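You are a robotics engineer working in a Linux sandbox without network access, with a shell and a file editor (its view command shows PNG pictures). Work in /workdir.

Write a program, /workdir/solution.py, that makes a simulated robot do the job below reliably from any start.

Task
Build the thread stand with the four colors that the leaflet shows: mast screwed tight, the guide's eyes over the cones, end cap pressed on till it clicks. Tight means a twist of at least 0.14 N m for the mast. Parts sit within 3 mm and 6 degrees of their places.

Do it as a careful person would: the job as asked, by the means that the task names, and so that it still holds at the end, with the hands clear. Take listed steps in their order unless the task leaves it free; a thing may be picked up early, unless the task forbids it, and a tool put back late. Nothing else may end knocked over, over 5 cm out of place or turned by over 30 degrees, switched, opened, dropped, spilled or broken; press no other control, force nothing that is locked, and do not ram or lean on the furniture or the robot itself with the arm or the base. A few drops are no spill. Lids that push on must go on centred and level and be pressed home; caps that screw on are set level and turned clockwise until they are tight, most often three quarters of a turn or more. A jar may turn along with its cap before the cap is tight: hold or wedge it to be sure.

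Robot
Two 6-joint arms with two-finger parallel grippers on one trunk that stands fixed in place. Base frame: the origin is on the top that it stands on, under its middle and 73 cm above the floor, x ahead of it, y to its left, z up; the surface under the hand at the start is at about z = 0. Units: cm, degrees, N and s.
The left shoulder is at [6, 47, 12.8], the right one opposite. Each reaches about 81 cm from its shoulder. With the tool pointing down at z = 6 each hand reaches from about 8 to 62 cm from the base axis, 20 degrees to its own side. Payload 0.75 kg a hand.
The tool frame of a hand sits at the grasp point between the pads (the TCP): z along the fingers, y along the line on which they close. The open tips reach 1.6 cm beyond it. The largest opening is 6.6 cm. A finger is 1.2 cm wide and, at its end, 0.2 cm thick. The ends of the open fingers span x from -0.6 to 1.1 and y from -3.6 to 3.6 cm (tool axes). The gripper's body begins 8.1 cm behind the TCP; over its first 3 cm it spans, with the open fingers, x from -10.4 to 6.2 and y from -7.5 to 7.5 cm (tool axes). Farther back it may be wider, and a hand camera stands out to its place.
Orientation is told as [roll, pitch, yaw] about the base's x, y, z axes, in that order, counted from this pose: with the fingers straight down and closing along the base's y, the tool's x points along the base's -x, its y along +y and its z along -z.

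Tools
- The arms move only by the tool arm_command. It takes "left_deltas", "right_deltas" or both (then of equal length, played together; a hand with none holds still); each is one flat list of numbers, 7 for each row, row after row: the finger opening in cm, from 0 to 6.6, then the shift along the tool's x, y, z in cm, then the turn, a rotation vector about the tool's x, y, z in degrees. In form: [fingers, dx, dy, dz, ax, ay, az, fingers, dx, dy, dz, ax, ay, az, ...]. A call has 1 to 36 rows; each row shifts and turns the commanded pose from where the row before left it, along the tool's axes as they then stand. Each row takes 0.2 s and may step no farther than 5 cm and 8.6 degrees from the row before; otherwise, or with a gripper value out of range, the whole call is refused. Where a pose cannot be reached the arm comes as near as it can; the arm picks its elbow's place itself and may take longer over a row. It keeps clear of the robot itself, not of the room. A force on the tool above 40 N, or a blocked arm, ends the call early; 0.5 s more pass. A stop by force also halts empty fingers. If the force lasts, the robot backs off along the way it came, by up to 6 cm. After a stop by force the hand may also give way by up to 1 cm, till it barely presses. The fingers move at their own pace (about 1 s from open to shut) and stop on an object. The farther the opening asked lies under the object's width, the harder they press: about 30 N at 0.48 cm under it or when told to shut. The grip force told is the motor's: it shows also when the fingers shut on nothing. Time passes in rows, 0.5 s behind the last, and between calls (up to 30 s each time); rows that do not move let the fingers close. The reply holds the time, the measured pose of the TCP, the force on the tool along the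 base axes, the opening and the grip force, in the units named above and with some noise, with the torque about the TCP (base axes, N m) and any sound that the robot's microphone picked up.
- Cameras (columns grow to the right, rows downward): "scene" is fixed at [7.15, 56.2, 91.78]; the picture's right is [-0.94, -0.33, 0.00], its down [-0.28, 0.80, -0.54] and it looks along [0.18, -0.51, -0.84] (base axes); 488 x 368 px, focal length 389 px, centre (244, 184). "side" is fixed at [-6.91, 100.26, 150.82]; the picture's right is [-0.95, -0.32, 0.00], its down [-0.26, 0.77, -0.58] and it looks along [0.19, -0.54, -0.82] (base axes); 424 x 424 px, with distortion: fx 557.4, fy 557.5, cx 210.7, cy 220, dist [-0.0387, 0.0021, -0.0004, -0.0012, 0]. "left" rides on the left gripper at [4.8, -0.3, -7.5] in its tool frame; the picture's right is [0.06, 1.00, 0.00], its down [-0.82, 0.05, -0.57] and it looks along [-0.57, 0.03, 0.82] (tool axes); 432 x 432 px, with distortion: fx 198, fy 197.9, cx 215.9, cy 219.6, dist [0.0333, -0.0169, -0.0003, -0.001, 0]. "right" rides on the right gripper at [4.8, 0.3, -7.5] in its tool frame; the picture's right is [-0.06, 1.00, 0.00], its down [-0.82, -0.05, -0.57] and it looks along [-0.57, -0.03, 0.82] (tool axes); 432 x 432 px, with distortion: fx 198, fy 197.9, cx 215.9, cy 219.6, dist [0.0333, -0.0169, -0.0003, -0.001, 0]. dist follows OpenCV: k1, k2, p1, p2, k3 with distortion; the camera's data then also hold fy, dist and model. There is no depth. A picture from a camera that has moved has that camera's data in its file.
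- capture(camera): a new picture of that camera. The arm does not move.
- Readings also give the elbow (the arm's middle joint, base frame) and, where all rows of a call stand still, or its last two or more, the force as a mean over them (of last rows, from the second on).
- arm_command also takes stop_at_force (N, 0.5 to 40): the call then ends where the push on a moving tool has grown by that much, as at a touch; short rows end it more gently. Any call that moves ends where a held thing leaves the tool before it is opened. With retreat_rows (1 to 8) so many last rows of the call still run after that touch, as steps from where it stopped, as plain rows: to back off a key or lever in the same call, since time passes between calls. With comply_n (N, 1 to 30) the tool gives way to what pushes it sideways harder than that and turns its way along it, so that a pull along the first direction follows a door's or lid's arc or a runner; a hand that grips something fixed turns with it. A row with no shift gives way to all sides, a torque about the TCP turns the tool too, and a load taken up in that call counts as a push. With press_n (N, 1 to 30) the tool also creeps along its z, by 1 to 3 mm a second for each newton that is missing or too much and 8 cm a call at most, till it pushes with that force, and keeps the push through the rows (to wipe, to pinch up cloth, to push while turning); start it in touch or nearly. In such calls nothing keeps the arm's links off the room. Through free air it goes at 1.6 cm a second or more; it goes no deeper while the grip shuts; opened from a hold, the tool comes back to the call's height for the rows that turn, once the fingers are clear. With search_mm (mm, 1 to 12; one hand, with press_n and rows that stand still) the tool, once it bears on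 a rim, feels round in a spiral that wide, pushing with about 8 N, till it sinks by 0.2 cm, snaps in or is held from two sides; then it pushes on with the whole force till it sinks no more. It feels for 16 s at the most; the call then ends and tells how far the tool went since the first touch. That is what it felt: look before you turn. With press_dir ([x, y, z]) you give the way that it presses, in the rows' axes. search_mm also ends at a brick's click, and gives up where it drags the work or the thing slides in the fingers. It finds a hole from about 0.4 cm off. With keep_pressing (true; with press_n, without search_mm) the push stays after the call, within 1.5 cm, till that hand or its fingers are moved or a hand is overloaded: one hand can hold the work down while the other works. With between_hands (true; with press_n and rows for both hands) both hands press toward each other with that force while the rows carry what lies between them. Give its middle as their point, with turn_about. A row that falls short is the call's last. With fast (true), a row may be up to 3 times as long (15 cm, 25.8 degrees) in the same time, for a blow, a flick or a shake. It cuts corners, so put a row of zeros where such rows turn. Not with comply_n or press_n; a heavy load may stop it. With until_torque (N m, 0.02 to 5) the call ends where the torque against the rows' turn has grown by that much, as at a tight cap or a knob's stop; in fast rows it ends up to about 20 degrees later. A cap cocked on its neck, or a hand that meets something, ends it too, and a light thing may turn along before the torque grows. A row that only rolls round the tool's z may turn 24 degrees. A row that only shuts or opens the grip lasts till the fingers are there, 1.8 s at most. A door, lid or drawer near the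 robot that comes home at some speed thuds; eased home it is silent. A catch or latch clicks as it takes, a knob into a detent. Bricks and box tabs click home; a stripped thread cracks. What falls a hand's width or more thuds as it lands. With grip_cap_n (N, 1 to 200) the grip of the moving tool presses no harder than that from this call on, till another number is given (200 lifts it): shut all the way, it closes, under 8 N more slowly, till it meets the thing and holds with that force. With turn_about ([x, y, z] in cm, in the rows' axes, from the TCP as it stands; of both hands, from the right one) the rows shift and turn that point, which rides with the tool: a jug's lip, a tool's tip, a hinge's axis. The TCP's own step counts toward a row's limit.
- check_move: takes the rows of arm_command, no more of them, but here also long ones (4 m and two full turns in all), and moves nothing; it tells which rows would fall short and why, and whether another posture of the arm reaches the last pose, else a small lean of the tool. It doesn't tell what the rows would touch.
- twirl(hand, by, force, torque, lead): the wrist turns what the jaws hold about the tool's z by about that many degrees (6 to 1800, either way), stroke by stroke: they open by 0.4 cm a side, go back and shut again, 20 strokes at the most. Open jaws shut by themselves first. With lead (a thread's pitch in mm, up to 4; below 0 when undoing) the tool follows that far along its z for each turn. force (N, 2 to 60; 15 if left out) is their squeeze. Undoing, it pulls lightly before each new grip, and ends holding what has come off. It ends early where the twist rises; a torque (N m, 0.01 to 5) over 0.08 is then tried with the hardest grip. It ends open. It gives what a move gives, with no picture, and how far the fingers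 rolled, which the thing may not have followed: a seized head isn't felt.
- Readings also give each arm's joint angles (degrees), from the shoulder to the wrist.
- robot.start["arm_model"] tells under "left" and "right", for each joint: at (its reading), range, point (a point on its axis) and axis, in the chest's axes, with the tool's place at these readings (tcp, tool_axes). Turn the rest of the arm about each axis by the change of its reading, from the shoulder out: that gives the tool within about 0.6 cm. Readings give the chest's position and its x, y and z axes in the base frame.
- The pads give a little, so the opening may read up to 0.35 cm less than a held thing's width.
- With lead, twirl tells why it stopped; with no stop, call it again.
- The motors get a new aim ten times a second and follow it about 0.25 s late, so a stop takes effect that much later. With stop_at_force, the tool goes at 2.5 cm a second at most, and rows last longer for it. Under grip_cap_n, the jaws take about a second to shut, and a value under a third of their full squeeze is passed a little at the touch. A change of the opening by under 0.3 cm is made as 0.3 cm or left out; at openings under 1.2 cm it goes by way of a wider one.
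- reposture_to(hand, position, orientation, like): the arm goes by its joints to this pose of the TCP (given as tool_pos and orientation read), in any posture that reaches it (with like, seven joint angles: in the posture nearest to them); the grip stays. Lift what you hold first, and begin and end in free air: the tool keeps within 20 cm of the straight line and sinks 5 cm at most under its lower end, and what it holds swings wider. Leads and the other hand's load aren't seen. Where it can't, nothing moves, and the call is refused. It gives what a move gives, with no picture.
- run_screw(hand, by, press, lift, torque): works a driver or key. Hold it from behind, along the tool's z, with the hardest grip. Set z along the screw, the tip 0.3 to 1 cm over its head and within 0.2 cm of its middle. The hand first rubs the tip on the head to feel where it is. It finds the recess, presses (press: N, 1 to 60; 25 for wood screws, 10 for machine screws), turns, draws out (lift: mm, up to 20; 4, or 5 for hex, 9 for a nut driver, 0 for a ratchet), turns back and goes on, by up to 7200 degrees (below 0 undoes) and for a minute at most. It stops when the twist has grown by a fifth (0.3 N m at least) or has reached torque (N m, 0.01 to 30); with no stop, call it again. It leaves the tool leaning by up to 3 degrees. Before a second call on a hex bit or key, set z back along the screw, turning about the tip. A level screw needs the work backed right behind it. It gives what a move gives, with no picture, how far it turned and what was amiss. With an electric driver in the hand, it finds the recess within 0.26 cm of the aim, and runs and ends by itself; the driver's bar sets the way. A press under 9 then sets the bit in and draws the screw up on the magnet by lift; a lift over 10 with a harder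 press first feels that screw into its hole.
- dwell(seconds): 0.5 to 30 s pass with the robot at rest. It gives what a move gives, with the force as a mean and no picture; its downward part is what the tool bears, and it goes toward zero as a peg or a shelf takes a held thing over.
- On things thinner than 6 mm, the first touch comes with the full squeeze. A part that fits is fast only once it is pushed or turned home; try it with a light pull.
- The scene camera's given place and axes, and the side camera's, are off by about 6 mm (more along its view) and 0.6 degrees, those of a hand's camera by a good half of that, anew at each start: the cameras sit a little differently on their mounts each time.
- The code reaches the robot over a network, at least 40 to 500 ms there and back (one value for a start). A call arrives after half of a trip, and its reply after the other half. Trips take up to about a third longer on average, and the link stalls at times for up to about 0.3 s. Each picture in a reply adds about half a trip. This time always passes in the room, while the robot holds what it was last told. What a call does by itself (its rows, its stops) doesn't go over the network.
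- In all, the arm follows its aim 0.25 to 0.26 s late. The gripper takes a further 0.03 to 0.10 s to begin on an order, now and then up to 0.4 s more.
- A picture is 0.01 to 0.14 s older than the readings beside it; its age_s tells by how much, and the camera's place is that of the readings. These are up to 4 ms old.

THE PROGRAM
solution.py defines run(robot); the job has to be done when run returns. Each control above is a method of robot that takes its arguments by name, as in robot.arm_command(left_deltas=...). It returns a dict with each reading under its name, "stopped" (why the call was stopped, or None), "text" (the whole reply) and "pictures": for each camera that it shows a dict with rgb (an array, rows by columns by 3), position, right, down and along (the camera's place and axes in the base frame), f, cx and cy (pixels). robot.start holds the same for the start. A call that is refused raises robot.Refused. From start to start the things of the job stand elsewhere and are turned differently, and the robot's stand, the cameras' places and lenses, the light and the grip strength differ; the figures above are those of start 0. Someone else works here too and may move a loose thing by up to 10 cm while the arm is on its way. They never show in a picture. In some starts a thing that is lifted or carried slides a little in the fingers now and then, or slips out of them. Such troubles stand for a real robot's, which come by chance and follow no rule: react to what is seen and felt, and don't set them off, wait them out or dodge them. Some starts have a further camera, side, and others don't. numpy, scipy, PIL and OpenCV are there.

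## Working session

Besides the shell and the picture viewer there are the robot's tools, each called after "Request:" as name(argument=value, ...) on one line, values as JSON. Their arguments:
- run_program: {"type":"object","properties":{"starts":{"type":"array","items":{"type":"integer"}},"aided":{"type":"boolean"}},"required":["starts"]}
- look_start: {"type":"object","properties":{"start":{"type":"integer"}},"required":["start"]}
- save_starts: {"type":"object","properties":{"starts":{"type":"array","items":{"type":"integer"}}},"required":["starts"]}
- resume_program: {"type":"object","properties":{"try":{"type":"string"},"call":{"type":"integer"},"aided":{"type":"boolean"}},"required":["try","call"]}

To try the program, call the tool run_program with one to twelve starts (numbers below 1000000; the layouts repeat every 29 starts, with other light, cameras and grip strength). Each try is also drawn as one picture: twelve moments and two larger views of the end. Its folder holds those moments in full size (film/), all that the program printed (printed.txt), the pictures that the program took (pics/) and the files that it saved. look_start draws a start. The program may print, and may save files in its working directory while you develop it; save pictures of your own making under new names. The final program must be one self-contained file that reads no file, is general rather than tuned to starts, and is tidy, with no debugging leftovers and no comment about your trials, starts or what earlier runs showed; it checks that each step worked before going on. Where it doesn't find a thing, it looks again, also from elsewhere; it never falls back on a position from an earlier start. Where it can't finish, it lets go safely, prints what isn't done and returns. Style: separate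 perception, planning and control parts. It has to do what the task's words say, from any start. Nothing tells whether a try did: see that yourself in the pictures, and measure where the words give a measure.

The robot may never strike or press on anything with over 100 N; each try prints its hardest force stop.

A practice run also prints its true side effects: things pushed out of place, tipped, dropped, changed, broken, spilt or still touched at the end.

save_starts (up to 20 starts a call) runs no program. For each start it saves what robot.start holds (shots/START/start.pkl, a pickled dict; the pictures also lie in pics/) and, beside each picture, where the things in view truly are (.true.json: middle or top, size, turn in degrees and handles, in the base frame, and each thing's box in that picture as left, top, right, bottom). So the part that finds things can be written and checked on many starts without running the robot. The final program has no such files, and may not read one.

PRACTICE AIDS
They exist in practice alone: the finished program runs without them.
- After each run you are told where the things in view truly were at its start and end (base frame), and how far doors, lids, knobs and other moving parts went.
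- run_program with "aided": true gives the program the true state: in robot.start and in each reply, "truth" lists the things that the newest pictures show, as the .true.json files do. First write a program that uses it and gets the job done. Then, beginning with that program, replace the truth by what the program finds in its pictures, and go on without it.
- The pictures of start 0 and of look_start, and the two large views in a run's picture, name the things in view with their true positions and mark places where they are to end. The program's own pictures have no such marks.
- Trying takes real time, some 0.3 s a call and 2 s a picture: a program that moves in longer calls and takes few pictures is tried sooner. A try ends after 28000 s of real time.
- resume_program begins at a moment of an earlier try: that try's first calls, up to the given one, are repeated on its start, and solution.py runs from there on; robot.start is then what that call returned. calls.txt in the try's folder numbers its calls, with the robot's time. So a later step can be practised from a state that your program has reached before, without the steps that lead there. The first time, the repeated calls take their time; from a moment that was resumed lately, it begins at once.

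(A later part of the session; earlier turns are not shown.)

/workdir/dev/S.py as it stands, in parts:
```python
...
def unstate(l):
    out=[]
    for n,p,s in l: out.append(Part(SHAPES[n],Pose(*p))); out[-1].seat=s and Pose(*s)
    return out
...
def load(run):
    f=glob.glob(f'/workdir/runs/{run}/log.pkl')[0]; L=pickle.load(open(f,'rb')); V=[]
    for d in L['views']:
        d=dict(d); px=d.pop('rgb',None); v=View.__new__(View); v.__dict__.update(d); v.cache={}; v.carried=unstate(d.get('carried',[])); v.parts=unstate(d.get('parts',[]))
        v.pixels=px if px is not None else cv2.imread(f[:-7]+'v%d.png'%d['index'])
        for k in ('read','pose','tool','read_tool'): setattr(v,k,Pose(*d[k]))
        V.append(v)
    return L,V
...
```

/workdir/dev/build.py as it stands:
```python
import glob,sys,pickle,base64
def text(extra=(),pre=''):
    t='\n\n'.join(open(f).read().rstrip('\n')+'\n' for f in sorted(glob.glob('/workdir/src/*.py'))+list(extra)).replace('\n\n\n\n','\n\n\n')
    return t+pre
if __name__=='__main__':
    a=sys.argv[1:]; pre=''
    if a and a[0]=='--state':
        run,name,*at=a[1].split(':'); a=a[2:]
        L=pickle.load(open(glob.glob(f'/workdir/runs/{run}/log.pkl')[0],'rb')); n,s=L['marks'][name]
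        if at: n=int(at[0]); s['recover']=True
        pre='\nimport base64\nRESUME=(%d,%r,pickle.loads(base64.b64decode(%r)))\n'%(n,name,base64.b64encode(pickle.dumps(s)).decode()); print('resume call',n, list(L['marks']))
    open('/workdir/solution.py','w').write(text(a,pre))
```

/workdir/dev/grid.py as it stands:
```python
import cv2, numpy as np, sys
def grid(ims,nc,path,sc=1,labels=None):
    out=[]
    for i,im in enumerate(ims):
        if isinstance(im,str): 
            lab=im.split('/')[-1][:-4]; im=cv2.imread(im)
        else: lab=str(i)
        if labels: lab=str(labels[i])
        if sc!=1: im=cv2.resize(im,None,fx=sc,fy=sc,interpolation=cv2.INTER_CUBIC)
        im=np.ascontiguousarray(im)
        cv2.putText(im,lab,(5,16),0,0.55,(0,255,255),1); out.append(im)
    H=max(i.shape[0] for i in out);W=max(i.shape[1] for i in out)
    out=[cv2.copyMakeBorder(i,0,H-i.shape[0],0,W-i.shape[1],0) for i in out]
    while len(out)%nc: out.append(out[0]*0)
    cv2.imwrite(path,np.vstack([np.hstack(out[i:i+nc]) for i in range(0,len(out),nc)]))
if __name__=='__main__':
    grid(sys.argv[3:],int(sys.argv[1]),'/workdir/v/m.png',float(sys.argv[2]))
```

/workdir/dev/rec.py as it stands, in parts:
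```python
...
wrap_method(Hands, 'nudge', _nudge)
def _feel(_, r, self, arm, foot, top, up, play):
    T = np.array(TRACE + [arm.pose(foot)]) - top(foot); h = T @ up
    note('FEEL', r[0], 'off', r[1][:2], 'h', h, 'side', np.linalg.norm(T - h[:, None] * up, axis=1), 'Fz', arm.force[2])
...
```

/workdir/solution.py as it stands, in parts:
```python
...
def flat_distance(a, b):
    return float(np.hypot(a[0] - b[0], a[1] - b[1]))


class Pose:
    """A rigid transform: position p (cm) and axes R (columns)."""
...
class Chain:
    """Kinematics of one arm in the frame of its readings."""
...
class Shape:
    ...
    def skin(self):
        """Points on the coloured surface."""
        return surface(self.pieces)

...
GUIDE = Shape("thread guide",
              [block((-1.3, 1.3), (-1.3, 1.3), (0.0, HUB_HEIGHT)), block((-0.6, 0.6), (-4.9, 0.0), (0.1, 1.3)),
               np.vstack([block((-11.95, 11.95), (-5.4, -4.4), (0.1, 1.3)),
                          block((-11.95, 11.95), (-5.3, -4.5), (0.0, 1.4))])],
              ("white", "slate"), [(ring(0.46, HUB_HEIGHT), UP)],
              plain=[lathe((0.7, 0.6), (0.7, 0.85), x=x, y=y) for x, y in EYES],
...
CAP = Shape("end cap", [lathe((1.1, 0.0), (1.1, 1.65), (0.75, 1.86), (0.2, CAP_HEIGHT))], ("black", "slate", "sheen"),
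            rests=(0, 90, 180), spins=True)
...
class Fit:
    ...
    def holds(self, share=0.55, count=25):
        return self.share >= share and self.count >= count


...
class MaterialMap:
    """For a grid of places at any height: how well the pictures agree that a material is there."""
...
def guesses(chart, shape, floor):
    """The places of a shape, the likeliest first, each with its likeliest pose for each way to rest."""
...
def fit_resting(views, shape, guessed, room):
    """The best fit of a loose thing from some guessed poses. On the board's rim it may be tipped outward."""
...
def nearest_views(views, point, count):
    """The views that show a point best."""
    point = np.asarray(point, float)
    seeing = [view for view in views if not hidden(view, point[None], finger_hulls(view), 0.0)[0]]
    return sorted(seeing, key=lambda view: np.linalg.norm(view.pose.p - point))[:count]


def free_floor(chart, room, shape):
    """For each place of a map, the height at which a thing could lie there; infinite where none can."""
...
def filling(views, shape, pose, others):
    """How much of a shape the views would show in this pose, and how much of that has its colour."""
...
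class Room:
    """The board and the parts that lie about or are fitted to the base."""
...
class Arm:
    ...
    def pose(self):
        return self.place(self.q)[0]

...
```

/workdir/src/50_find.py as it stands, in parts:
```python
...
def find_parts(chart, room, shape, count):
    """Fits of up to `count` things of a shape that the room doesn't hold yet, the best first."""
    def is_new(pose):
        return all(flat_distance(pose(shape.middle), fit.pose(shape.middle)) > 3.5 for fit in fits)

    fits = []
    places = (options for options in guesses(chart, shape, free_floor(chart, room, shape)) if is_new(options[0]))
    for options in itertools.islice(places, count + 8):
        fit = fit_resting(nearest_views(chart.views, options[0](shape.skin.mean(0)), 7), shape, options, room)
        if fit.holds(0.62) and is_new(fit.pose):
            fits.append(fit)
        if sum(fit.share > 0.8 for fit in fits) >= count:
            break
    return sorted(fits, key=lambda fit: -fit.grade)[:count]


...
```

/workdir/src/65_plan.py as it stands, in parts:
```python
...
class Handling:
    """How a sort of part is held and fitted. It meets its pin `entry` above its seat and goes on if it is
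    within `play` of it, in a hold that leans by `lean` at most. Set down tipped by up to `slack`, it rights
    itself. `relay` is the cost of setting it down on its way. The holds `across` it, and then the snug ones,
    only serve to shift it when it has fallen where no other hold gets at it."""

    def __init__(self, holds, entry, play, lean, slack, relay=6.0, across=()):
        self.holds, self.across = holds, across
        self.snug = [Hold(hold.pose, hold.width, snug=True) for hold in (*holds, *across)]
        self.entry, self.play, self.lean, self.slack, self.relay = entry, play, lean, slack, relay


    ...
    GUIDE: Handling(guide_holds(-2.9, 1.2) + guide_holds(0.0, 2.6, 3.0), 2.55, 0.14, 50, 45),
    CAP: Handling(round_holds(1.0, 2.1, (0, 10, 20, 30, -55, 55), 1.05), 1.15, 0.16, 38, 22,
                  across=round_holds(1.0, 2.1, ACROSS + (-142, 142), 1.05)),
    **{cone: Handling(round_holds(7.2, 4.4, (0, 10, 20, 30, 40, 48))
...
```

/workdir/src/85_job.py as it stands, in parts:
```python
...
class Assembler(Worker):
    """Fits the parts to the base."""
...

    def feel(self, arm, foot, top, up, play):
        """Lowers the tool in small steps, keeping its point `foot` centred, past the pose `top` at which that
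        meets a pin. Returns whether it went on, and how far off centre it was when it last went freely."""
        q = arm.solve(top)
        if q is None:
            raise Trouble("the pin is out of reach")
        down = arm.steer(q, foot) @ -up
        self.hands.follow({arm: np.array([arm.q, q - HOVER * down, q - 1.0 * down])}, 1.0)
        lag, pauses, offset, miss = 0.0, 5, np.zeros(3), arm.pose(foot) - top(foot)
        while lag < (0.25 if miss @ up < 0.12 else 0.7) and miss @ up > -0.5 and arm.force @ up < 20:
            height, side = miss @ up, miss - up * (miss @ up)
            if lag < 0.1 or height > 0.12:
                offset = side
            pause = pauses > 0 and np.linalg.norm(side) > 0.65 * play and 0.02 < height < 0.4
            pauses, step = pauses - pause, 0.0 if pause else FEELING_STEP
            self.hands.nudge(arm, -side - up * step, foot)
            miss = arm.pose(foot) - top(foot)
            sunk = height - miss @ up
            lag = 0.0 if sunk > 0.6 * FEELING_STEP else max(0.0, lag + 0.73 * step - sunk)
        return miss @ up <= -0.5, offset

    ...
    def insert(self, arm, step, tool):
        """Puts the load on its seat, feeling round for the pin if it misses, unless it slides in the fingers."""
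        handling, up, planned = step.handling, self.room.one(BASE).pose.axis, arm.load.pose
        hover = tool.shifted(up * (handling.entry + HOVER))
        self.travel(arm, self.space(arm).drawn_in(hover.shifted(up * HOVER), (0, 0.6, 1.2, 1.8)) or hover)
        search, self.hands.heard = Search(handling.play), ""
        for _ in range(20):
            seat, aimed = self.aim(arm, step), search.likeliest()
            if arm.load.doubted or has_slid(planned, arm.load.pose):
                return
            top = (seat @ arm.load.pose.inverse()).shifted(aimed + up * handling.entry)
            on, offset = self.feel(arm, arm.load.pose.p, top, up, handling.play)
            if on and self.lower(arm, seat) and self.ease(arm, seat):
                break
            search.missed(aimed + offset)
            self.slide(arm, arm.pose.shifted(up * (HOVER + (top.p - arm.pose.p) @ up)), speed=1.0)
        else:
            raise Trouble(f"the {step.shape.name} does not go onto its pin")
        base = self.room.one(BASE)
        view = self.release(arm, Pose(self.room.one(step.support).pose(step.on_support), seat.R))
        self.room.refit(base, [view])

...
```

```bash
cd /workdir/dev && grep -n "^def contrast" -A16 ../solution.py; grep -n "^def filling" -A22 ../solution.py; grep -n "def _confirm" -A22 ../solution.py; cat > t154.py <<'E'
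from S import *
class Cal: pass
def room_of(L,parts,board):
    c=Cal(); c.board=board; c.chains={h:Chain(L['start'],h) for h in('left','right')}; r=Room(c); r.parts=parts; return r
for run in sys.argv[1:]:
    try: L,V=load(run)
    except Exception: continue
    if 'step0' not in L['marks']: continue
    n,s=L['marks']['step0']; parts=unstate(s['parts']); views=[v for v in V if v.call<=n]
    if len(views)<10: continue
    board=[Pose(*v.board) for v in V if hasattr(v,'board')][0]
    room=room_of(L,[p for p in parts if p.shape is not GUIDE],board)
    chart=MaterialMap(views,(8,board.p[1]-62),(72,board.p[1]+62)); out=[]
    for o in itertools.islice(guesses(chart,GUIDE,free_floor(chart,room,GUIDE)),9):
        vs=nearest_views(views,o[0](GUIDE.skin.mean(0)),7)
        f=fit_resting(vs,GUIDE,o,room); out.append((f.share,filling(vs,GUIDE,f.pose,room.parts),f.pose.p))
    first=out[0]; rest=sorted([o for o in out[1:] if flat_distance(o[2],first[2])>3.5],key=lambda o:-o[0])
    print(run[:3],run[9:],'first %.2f/%.2f'%(first[0],first[1][1]),'others',' '.join('%.2f/%.2f'%(o[0],o[1][1]) for o in rest if o[0]>.47),flush=True)
E
ls -d ../runs/0{48,50,53,68,70,72}_start* | xargs -n1 basename | OMP_NUM_THREADS=1 timeout 560 xargs -n3 -P2 python3 t154.py | sort -k4
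```

```text
1127:def contrast(view, shape, pose):
1128-    """How much more of a shape's materials shows just inside its outline than just outside."""
1129-    points, normals = contour(view, [pose(piece) for piece in shape.pieces], finger_hulls(view), spacing=8)
1130-    across = view.project(points)[:, None] + normals[:, None] * np.array([[-12], [-6], [6], [12]])
1131-    return np.sum(sample(view.share(*shape.materials), across) @ [1, 1, -1, -1]) / (len(points) + 5)
1132-
1133-
1134-def filling(views, shape, pose, others):
1135-    """How much of a shape the views would show in this pose, and how much of that has its colour."""
1136-    points, shown = pose(shape.skin), []
1137-    for view in views:
1138-        seen = ~hidden(view, points, blockers(view, others, pose(shape.middle)))
1139-        shown.extend(sample(view.share(*shape.materials), view.project(points[seen])))
1140-    return len(shown) / len(points), np.sum(shown) / (len(shown) + 1)
1141-
1142-
1143-def unsunk(view, shape, pose, board):
1134:def filling(views, shape, pose, others):
1135-    """How much of a shape the views would show in this pose, and how much of that has its colour."""
1136-    points, shown = pose(shape.skin), []
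1137-    for view in views:
1138-        seen = ~hidden(view, points, blockers(view, others, pose(shape.middle)))
1139-        shown.extend(sample(view.share(*shape.materials), view.project(points[seen])))
1140-    return len(shown) / len(points), np.sum(shown) / (len(shown) + 1)
1141-
1142-
1143-def unsunk(view, shape, pose, board):
1144-    """A small thing's distance shows poorly: a pose that lies too deep is drawn up along the line of sight."""
1145-    corners, sight = pose(shape.corners), view.pose.p - pose(shape.middle)
1146-    return pose.shifted(sight / sight[2] * max(0.0, ground_height(board, corners).min() - corners[:, 2].min()))
1147-
1148-
1149-def pinched(view, shape, pose):
1150-    """Whether a part at this pose is as wide between the pads as the fingers stand."""
1151-    pads = [view.tool(PAD + [0, side * view.opening / 2, 0]) for side in (-1, 1)]
1152-    return abs(sum(shape.distances(pose.local(pad)).min() for pad in pads)) < 0.7
1153-
1154-
1155-def barely_held(load):
1156-    """Whether the guide has slid so far that only a corner of the pads is left on it."""
1277:    def _confirm(self, part, views):
1278-        near = [view for view in nearest_views(views, part.middle, 7) if np.linalg.norm(view.pose.p - part.middle) < 50]
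1279-        return part.seat or part.shape is LEAFLET or len(near) < 2 or self.refit(part, near)
1280-
1281-    def _find_on_pin(self, views, shape, poses):
1282-        """Adds a part that sits on a pin, in about one of these poses."""
1283-        if any(flat_distance(part.pose.p, poses[0].p) < 2.5 for part in self.all(shape)):
1284-            return
1285-        views, spread = nearest_views(views, poses[0](shape.pieces[0].mean(0)), 7), (3, 3, 2, 0.15, 0.15, 0.4)
1286-        fit = best_fit(fit_pose(views, shape, pose, spread, self.parts, WIDE_SEARCH[1:])
1287-                       for station in poses for pose in leanings(shape, station))
1288-        if fit.holds() and filling(views, shape, fit.pose, self.parts)[1] > 0.25:
1289-            self.parts.append(Part(shape, fit.pose))
1290-
1291-    def _find_base(self, chart):
1292-        fitted = [part for part in self.parts if part.seat]
1293-        self.parts = [part for part in self.parts if not part.seat]
1294-        self.parts += [Part(BASE, fit.pose) for fit in find_parts(chart, self, BASE, 1)] + fitted
1295-        if fitted:
1296-            self.place(self.one(BASE), self.one(BASE).pose)
1297-
1298-    def take_stock(self, views, held=(), step=None):
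1299-        """Keeps the parts that the views bear out and searches them for the rest. The part of the
053 21 first 0.61/0.81 others 0.60/0.60 0.59/0.62 0.51/0.68
072 195 first 0.62/0.86 others 0.66/0.59 0.62/0.61 0.51/0.73
053 1 first 0.64/0.82 others 0.51/0.46 0.51/0.43
050 162 first 0.67/0.90 others 0.50/0.57 0.47/0.58
050 159 first 0.68/0.86 others 0.58/0.66 0.50/0.57 0.50/0.62 0.50/0.46
053 11 first 0.69/0.86 others 0.56/0.50 0.53/0.48 0.49/0.45
050 164 first 0.70/0.87 others 0.58/0.68 0.49/0.60
048 148 first 0.70/0.88 others 0.58/0.62 0.53/0.56
048 145 first 0.70/0.89 others 
048 155 first 0.71/0.87 others 0.50/0.63 0.50/0.57
050 157 first 0.71/0.88 others 0.56/0.54 0.51/0.52 0.48/0.70
070 166 first 0.72/0.81 others 0.61/0.58 0.60/0.57 0.60/0.75 0.53/0.70
072 205 first 0.72/0.85 others 0.57/0.66 0.55/0.78 0.51/0.64 0.49/0.73
048 147 first 0.73/0.83 others 0.57/0.58 0.54/0.59 0.54/0.76 0.53/0.63 0.48/0.71
068 170 first 0.73/0.85 others 0.55/0.49 0.51/0.48 0.49/0.68 0.48/0.64
070 164 first 0.73/0.88 others 0.58/0.68 0.50/0.60
048 146 first 0.73/0.89 others 
050 166 first 0.74/0.81 others 0.61/0.68 0.59/0.62 0.59/0.60 0.54/0.72 0.49/0.67
053 9 first 0.74/0.86 others 0.57/0.52 0.51/0.51 0.48/0.49 0.48/0.57
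048 153 first 0.74/0.87 others 0.55/0.56 0.55/0.54 0.47/0.50 0.47/0.68
068 161 first 0.75/0.87 others 0.56/0.55 0.53/0.58 0.52/0.68 0.48/0.61 0.48/0.67
050 161 first 0.75/0.87 others 0.57/0.56 0.53/0.57 0.52/0.68 0.49/0.61 0.48/0.68
048 152 first 0.76/0.88 others 0.53/0.70 0.53/0.78 0.52/0.60 0.51/0.59 0.50/0.73
050 169 first 0.76/0.89 others 0.61/0.62 0.60/0.59 0.53/0.64 0.53/0.59
053 4 first 0.76/0.89 others 0.62/0.68 0.58/0.64
053 18 first 0.76/0.91 others 0.59/0.55 0.56/0.52 0.55/0.73 0.49/0.64
050 160 first 0.77/0.87 others 0.54/0.66 0.50/0.60
068 179 first 0.77/0.87 others 0.58/0.50 0.58/0.51 0.54/0.50
068 25 first 0.77/0.87 others 0.61/0.58 0.59/0.70 0.55/0.70 0.48/0.63
048 154 first 0.77/0.88 others 0.63/0.57 0.58/0.55 0.52/0.71 0.50/0.51
050 163 first 0.77/0.89 others 0.61/0.57 0.60/0.55 0.52/0.71 0.51/0.57 0.48/0.61 0.47/0.63
068 177 first 0.77/0.90 others 0.58/0.68 0.56/0.60 0.48/0.64
053 12 first 0.78/0.88 others 0.63/0.56 0.61/0.56 0.58/0.53 0.55/0.69 0.51/0.51 0.49/0.61 0.47/0.56
068 173 first 0.78/0.89 others 0.57/0.59 0.55/0.56 0.51/0.70 0.49/0.64 0.48/0.55
070 190 first 0.78/0.89 others 0.59/0.57 0.57/0.57 0.55/0.71 0.51/0.65 0.50/0.53 0.49/0.51
053 23 first 0.79/0.86 others 0.52/0.54 0.52/0.65 0.48/0.63
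048 156 first 0.79/0.88 others 0.51/0.54 0.50/0.53 0.48/0.51
048 151 first 0.79/0.88 others 0.52/0.60 0.50/0.57 0.49/0.62
050 158 first 0.79/0.88 others 0.54/0.50 0.54/0.50 0.50/0.49
050 165 first 0.79/0.88 others 0.69/0.63 0.68/0.64 0.52/0.63 0.48/0.59
048 150 first 0.80/0.86 others 0.55/0.51 0.55/0.51 0.51/0.48 0.48/0.57 0.47/0.60
053 25 first 0.80/0.87 others 0.61/0.66 0.60/0.58 0.59/0.68 0.56/0.70
053 5 first 0.82/0.88 others 0.54/0.53 0.52/0.52 0.50/0.51 0.50/0.63 0.47/0.48
048 149 first 0.82/0.91 others 0.62/0.81 0.58/0.86 0.54/0.66 0.48/0.58 0.47/0.56
050 168 first 0.84/0.90 others 0.59/0.70 0.52/0.66 0.51/0.55
```

```bash
cd /workdir && diff -r src src_old_071 && python3 - <<'E'
import re
p='src/50_find.py'; t=open(p).read()
old='''        fit = fit_resting(nearest_views(chart.views, options[0](shape.skin.mean(0)), 7), shape, options, room)
        if fit.holds(0.62)'''
new='''        views = nearest_views(chart.views, options[0](shape.skin.mean(0)), 7)
        fit = fit_resting(views, shape, options, room)
        if shape is GUIDE:  # any straight edge mimics the outline of its bar, so its colour counts too
            bonus = max(0.0, filling(views, shape, fit.pose, room.parts)[1] - 0.75)
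            fit.share, fit.grade = fit.share + bonus, fit.grade + bonus
        if fit.holds(0.62)'''
assert old in t; open(p,'w').write(t.replace(old,new))
p='src/85_job.py'; t=open(p).read()
for old,new in [('''        for _ in range(20):
            seat, aimed''','''        for _ in range(20):
            if step.shape is CAP:  # glare on its dome would let it seem farther off from look to look
                arm.load.pose = planned
            seat, aimed'''),
('def feel(self, arm, foot, top, up, play):','def feel(self, arm, foot, top, up, play, depth=0.5):'),
('''meets a pin. Returns whether it went on, and how far off centre it was when it last went freely."""''','''meets a pin. Returns whether it went on by `depth`, and how far off centre it was when it last went freely."""'''),
('and miss @ up > -0.5 and','and miss @ up > -depth and'),
('return miss @ up <= -0.5, offset','return miss @ up <= -depth, offset'),
('top, up, handling.play)','top, up, handling.play, handling.depth)')]:
    assert t.count(old)==1,old; t=t.replace(old,new)
open(p,'w').write(t)
p='src/65_plan.py'; t=open(p).read()
for old,new in [('''    within `play` of it, in a hold that leans by `lean` at most. Set down tipped by up to `slack`, it rights
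    itself. `relay` is the cost of setting it down on its way. The holds `across` it, and then the snug ones,
    only serve to shift it when it has fallen where no other hold gets at it."""''',
'''    within `play` of it, in a hold that leans by `lean` at most; only `depth` farther down is it surely on.
    Set down tipped by up to `slack`, it rights itself. `relay` is the cost of setting it down on its way.
    The holds `across` it, and then the snug ones, only serve to shift it when it has fallen where no other
    hold gets at it."""'''),
('slack, relay=6.0, across=()):\n        self.holds, self.across = holds, across','slack, relay=6.0, depth=0.5, across=()):\n        self.holds, self.across, self.depth = holds, across, depth'),
('1.05), 1.15, 0.16, 38, 22,\n','1.05), 1.15, 0.16, 38, 22, depth=0.65,\n')]:
    assert t.count(old)==1,old; t=t.replace(old,new)
open(p,'w').write(t)
p='dev/rec.py'; t=open(p).read()
t=t.replace('def _feel(_, r, self, arm, foot, top, up, play):','def _feel(_, r, self, arm, foot, top, up, play, depth=.5):'); open(p,'w').write(t)
open('dev/stall.py','w').write('''
_feel_inner = Assembler.feel
def _feel_deep(self, arm, foot, top, up, play, depth=0.5):
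    if not (arm.load and arm.load.shape is CAP): return _feel_inner(self, arm, foot, top, up, play, depth)
    _, offset = _feel_inner(self, arm, foot, top, up, play, 1.25)
    return (arm.pose(foot) - top(foot)) @ up <= -0.6, offset
Assembler.feel = _feel_deep
''')
E
diff -r src_old_071 src; python3 dev/build.py dev/rec.py dev/stall.py && python3 -c "import ast;ast.parse(open('solution.py').read())"
```

```text
diff -r src_old_071/50_find.py src/50_find.py
160c160,164
<         fit = fit_resting(nearest_views(chart.views, options[0](shape.skin.mean(0)), 7), shape, options, room)
---
>         views = nearest_views(chart.views, options[0](shape.skin.mean(0)), 7)
>         fit = fit_resting(views, shape, options, room)
>         if shape is GUIDE:  # any straight edge mimics the outline of its bar, so its colour counts too
>             bonus = max(0.0, filling(views, shape, fit.pose, room.parts)[1] - 0.75)
>             fit.share, fit.grade = fit.share + bonus, fit.grade + bonus
diff -r src_old_071/65_plan.py src/65_plan.py
44,46c44,47
<     within `play` of it, in a hold that leans by `lean` at most. Set down tipped by up to `slack`, it rights
<     itself. `relay` is the cost of setting it down on its way. The holds `across` it, and then the snug ones,
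<     only serve to shift it when it has fallen where no other hold gets at it."""
---
>     within `play` of it, in a hold that leans by `lean` at most; only `depth` farther down is it surely on.
>     Set down tipped by up to `slack`, it rights itself. `relay` is the cost of setting it down on its way.
>     The holds `across` it, and then the snug ones, only serve to shift it when it has fallen where no other
>     hold gets at it."""
48,49c49,50
<     def __init__(self, holds, entry, play, lean, slack, relay=6.0, across=()):
<         self.holds, self.across = holds, across
---
>     def __init__(self, holds, entry, play, lean, slack, relay=6.0, depth=0.5, across=()):
>         self.holds, self.across, self.depth = holds, across, depth
62c63
<     CAP: Handling(round_holds(1.0, 2.1, (0, 10, 20, 30, -55, 55), 1.05), 1.15, 0.16, 38, 22,
---
>     CAP: Handling(round_holds(1.0, 2.1, (0, 10, 20, 30, -55, 55), 1.05), 1.15, 0.16, 38, 22, depth=0.65,
diff -r src_old_071/85_job.py src/85_job.py
43c43
<     def feel(self, arm, foot, top, up, play):
---
>     def feel(self, arm, foot, top, up, play, depth=0.5):
45c45
<         meets a pin. Returns whether it went on, and how far off centre it was when it last went freely."""
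---
>         meets a pin. Returns whether it went on by `depth`, and how far off centre it was when it last went freely."""
52c52
<         while lag < (0.25 if miss @ up < 0.12 else 0.7) and miss @ up > -0.5 and arm.force @ up < 20:
---
>         while lag < (0.25 if miss @ up < 0.12 else 0.7) and miss @ up > -depth and arm.force @ up < 20:
62c62
<         return miss @ up <= -0.5, offset
---
>         return miss @ up <= -depth, offset
104a105,106
>             if step.shape is CAP:  # glare on its dome would let it seem farther off from look to look
>                 arm.load.pose = planned
109c111
<             on, offset = self.feel(arm, arm.load.pose.p, top, up, handling.play)
---
>             on, offset = self.feel(arm, arm.load.pose.p, top, up, handling.play, handling.depth)
```

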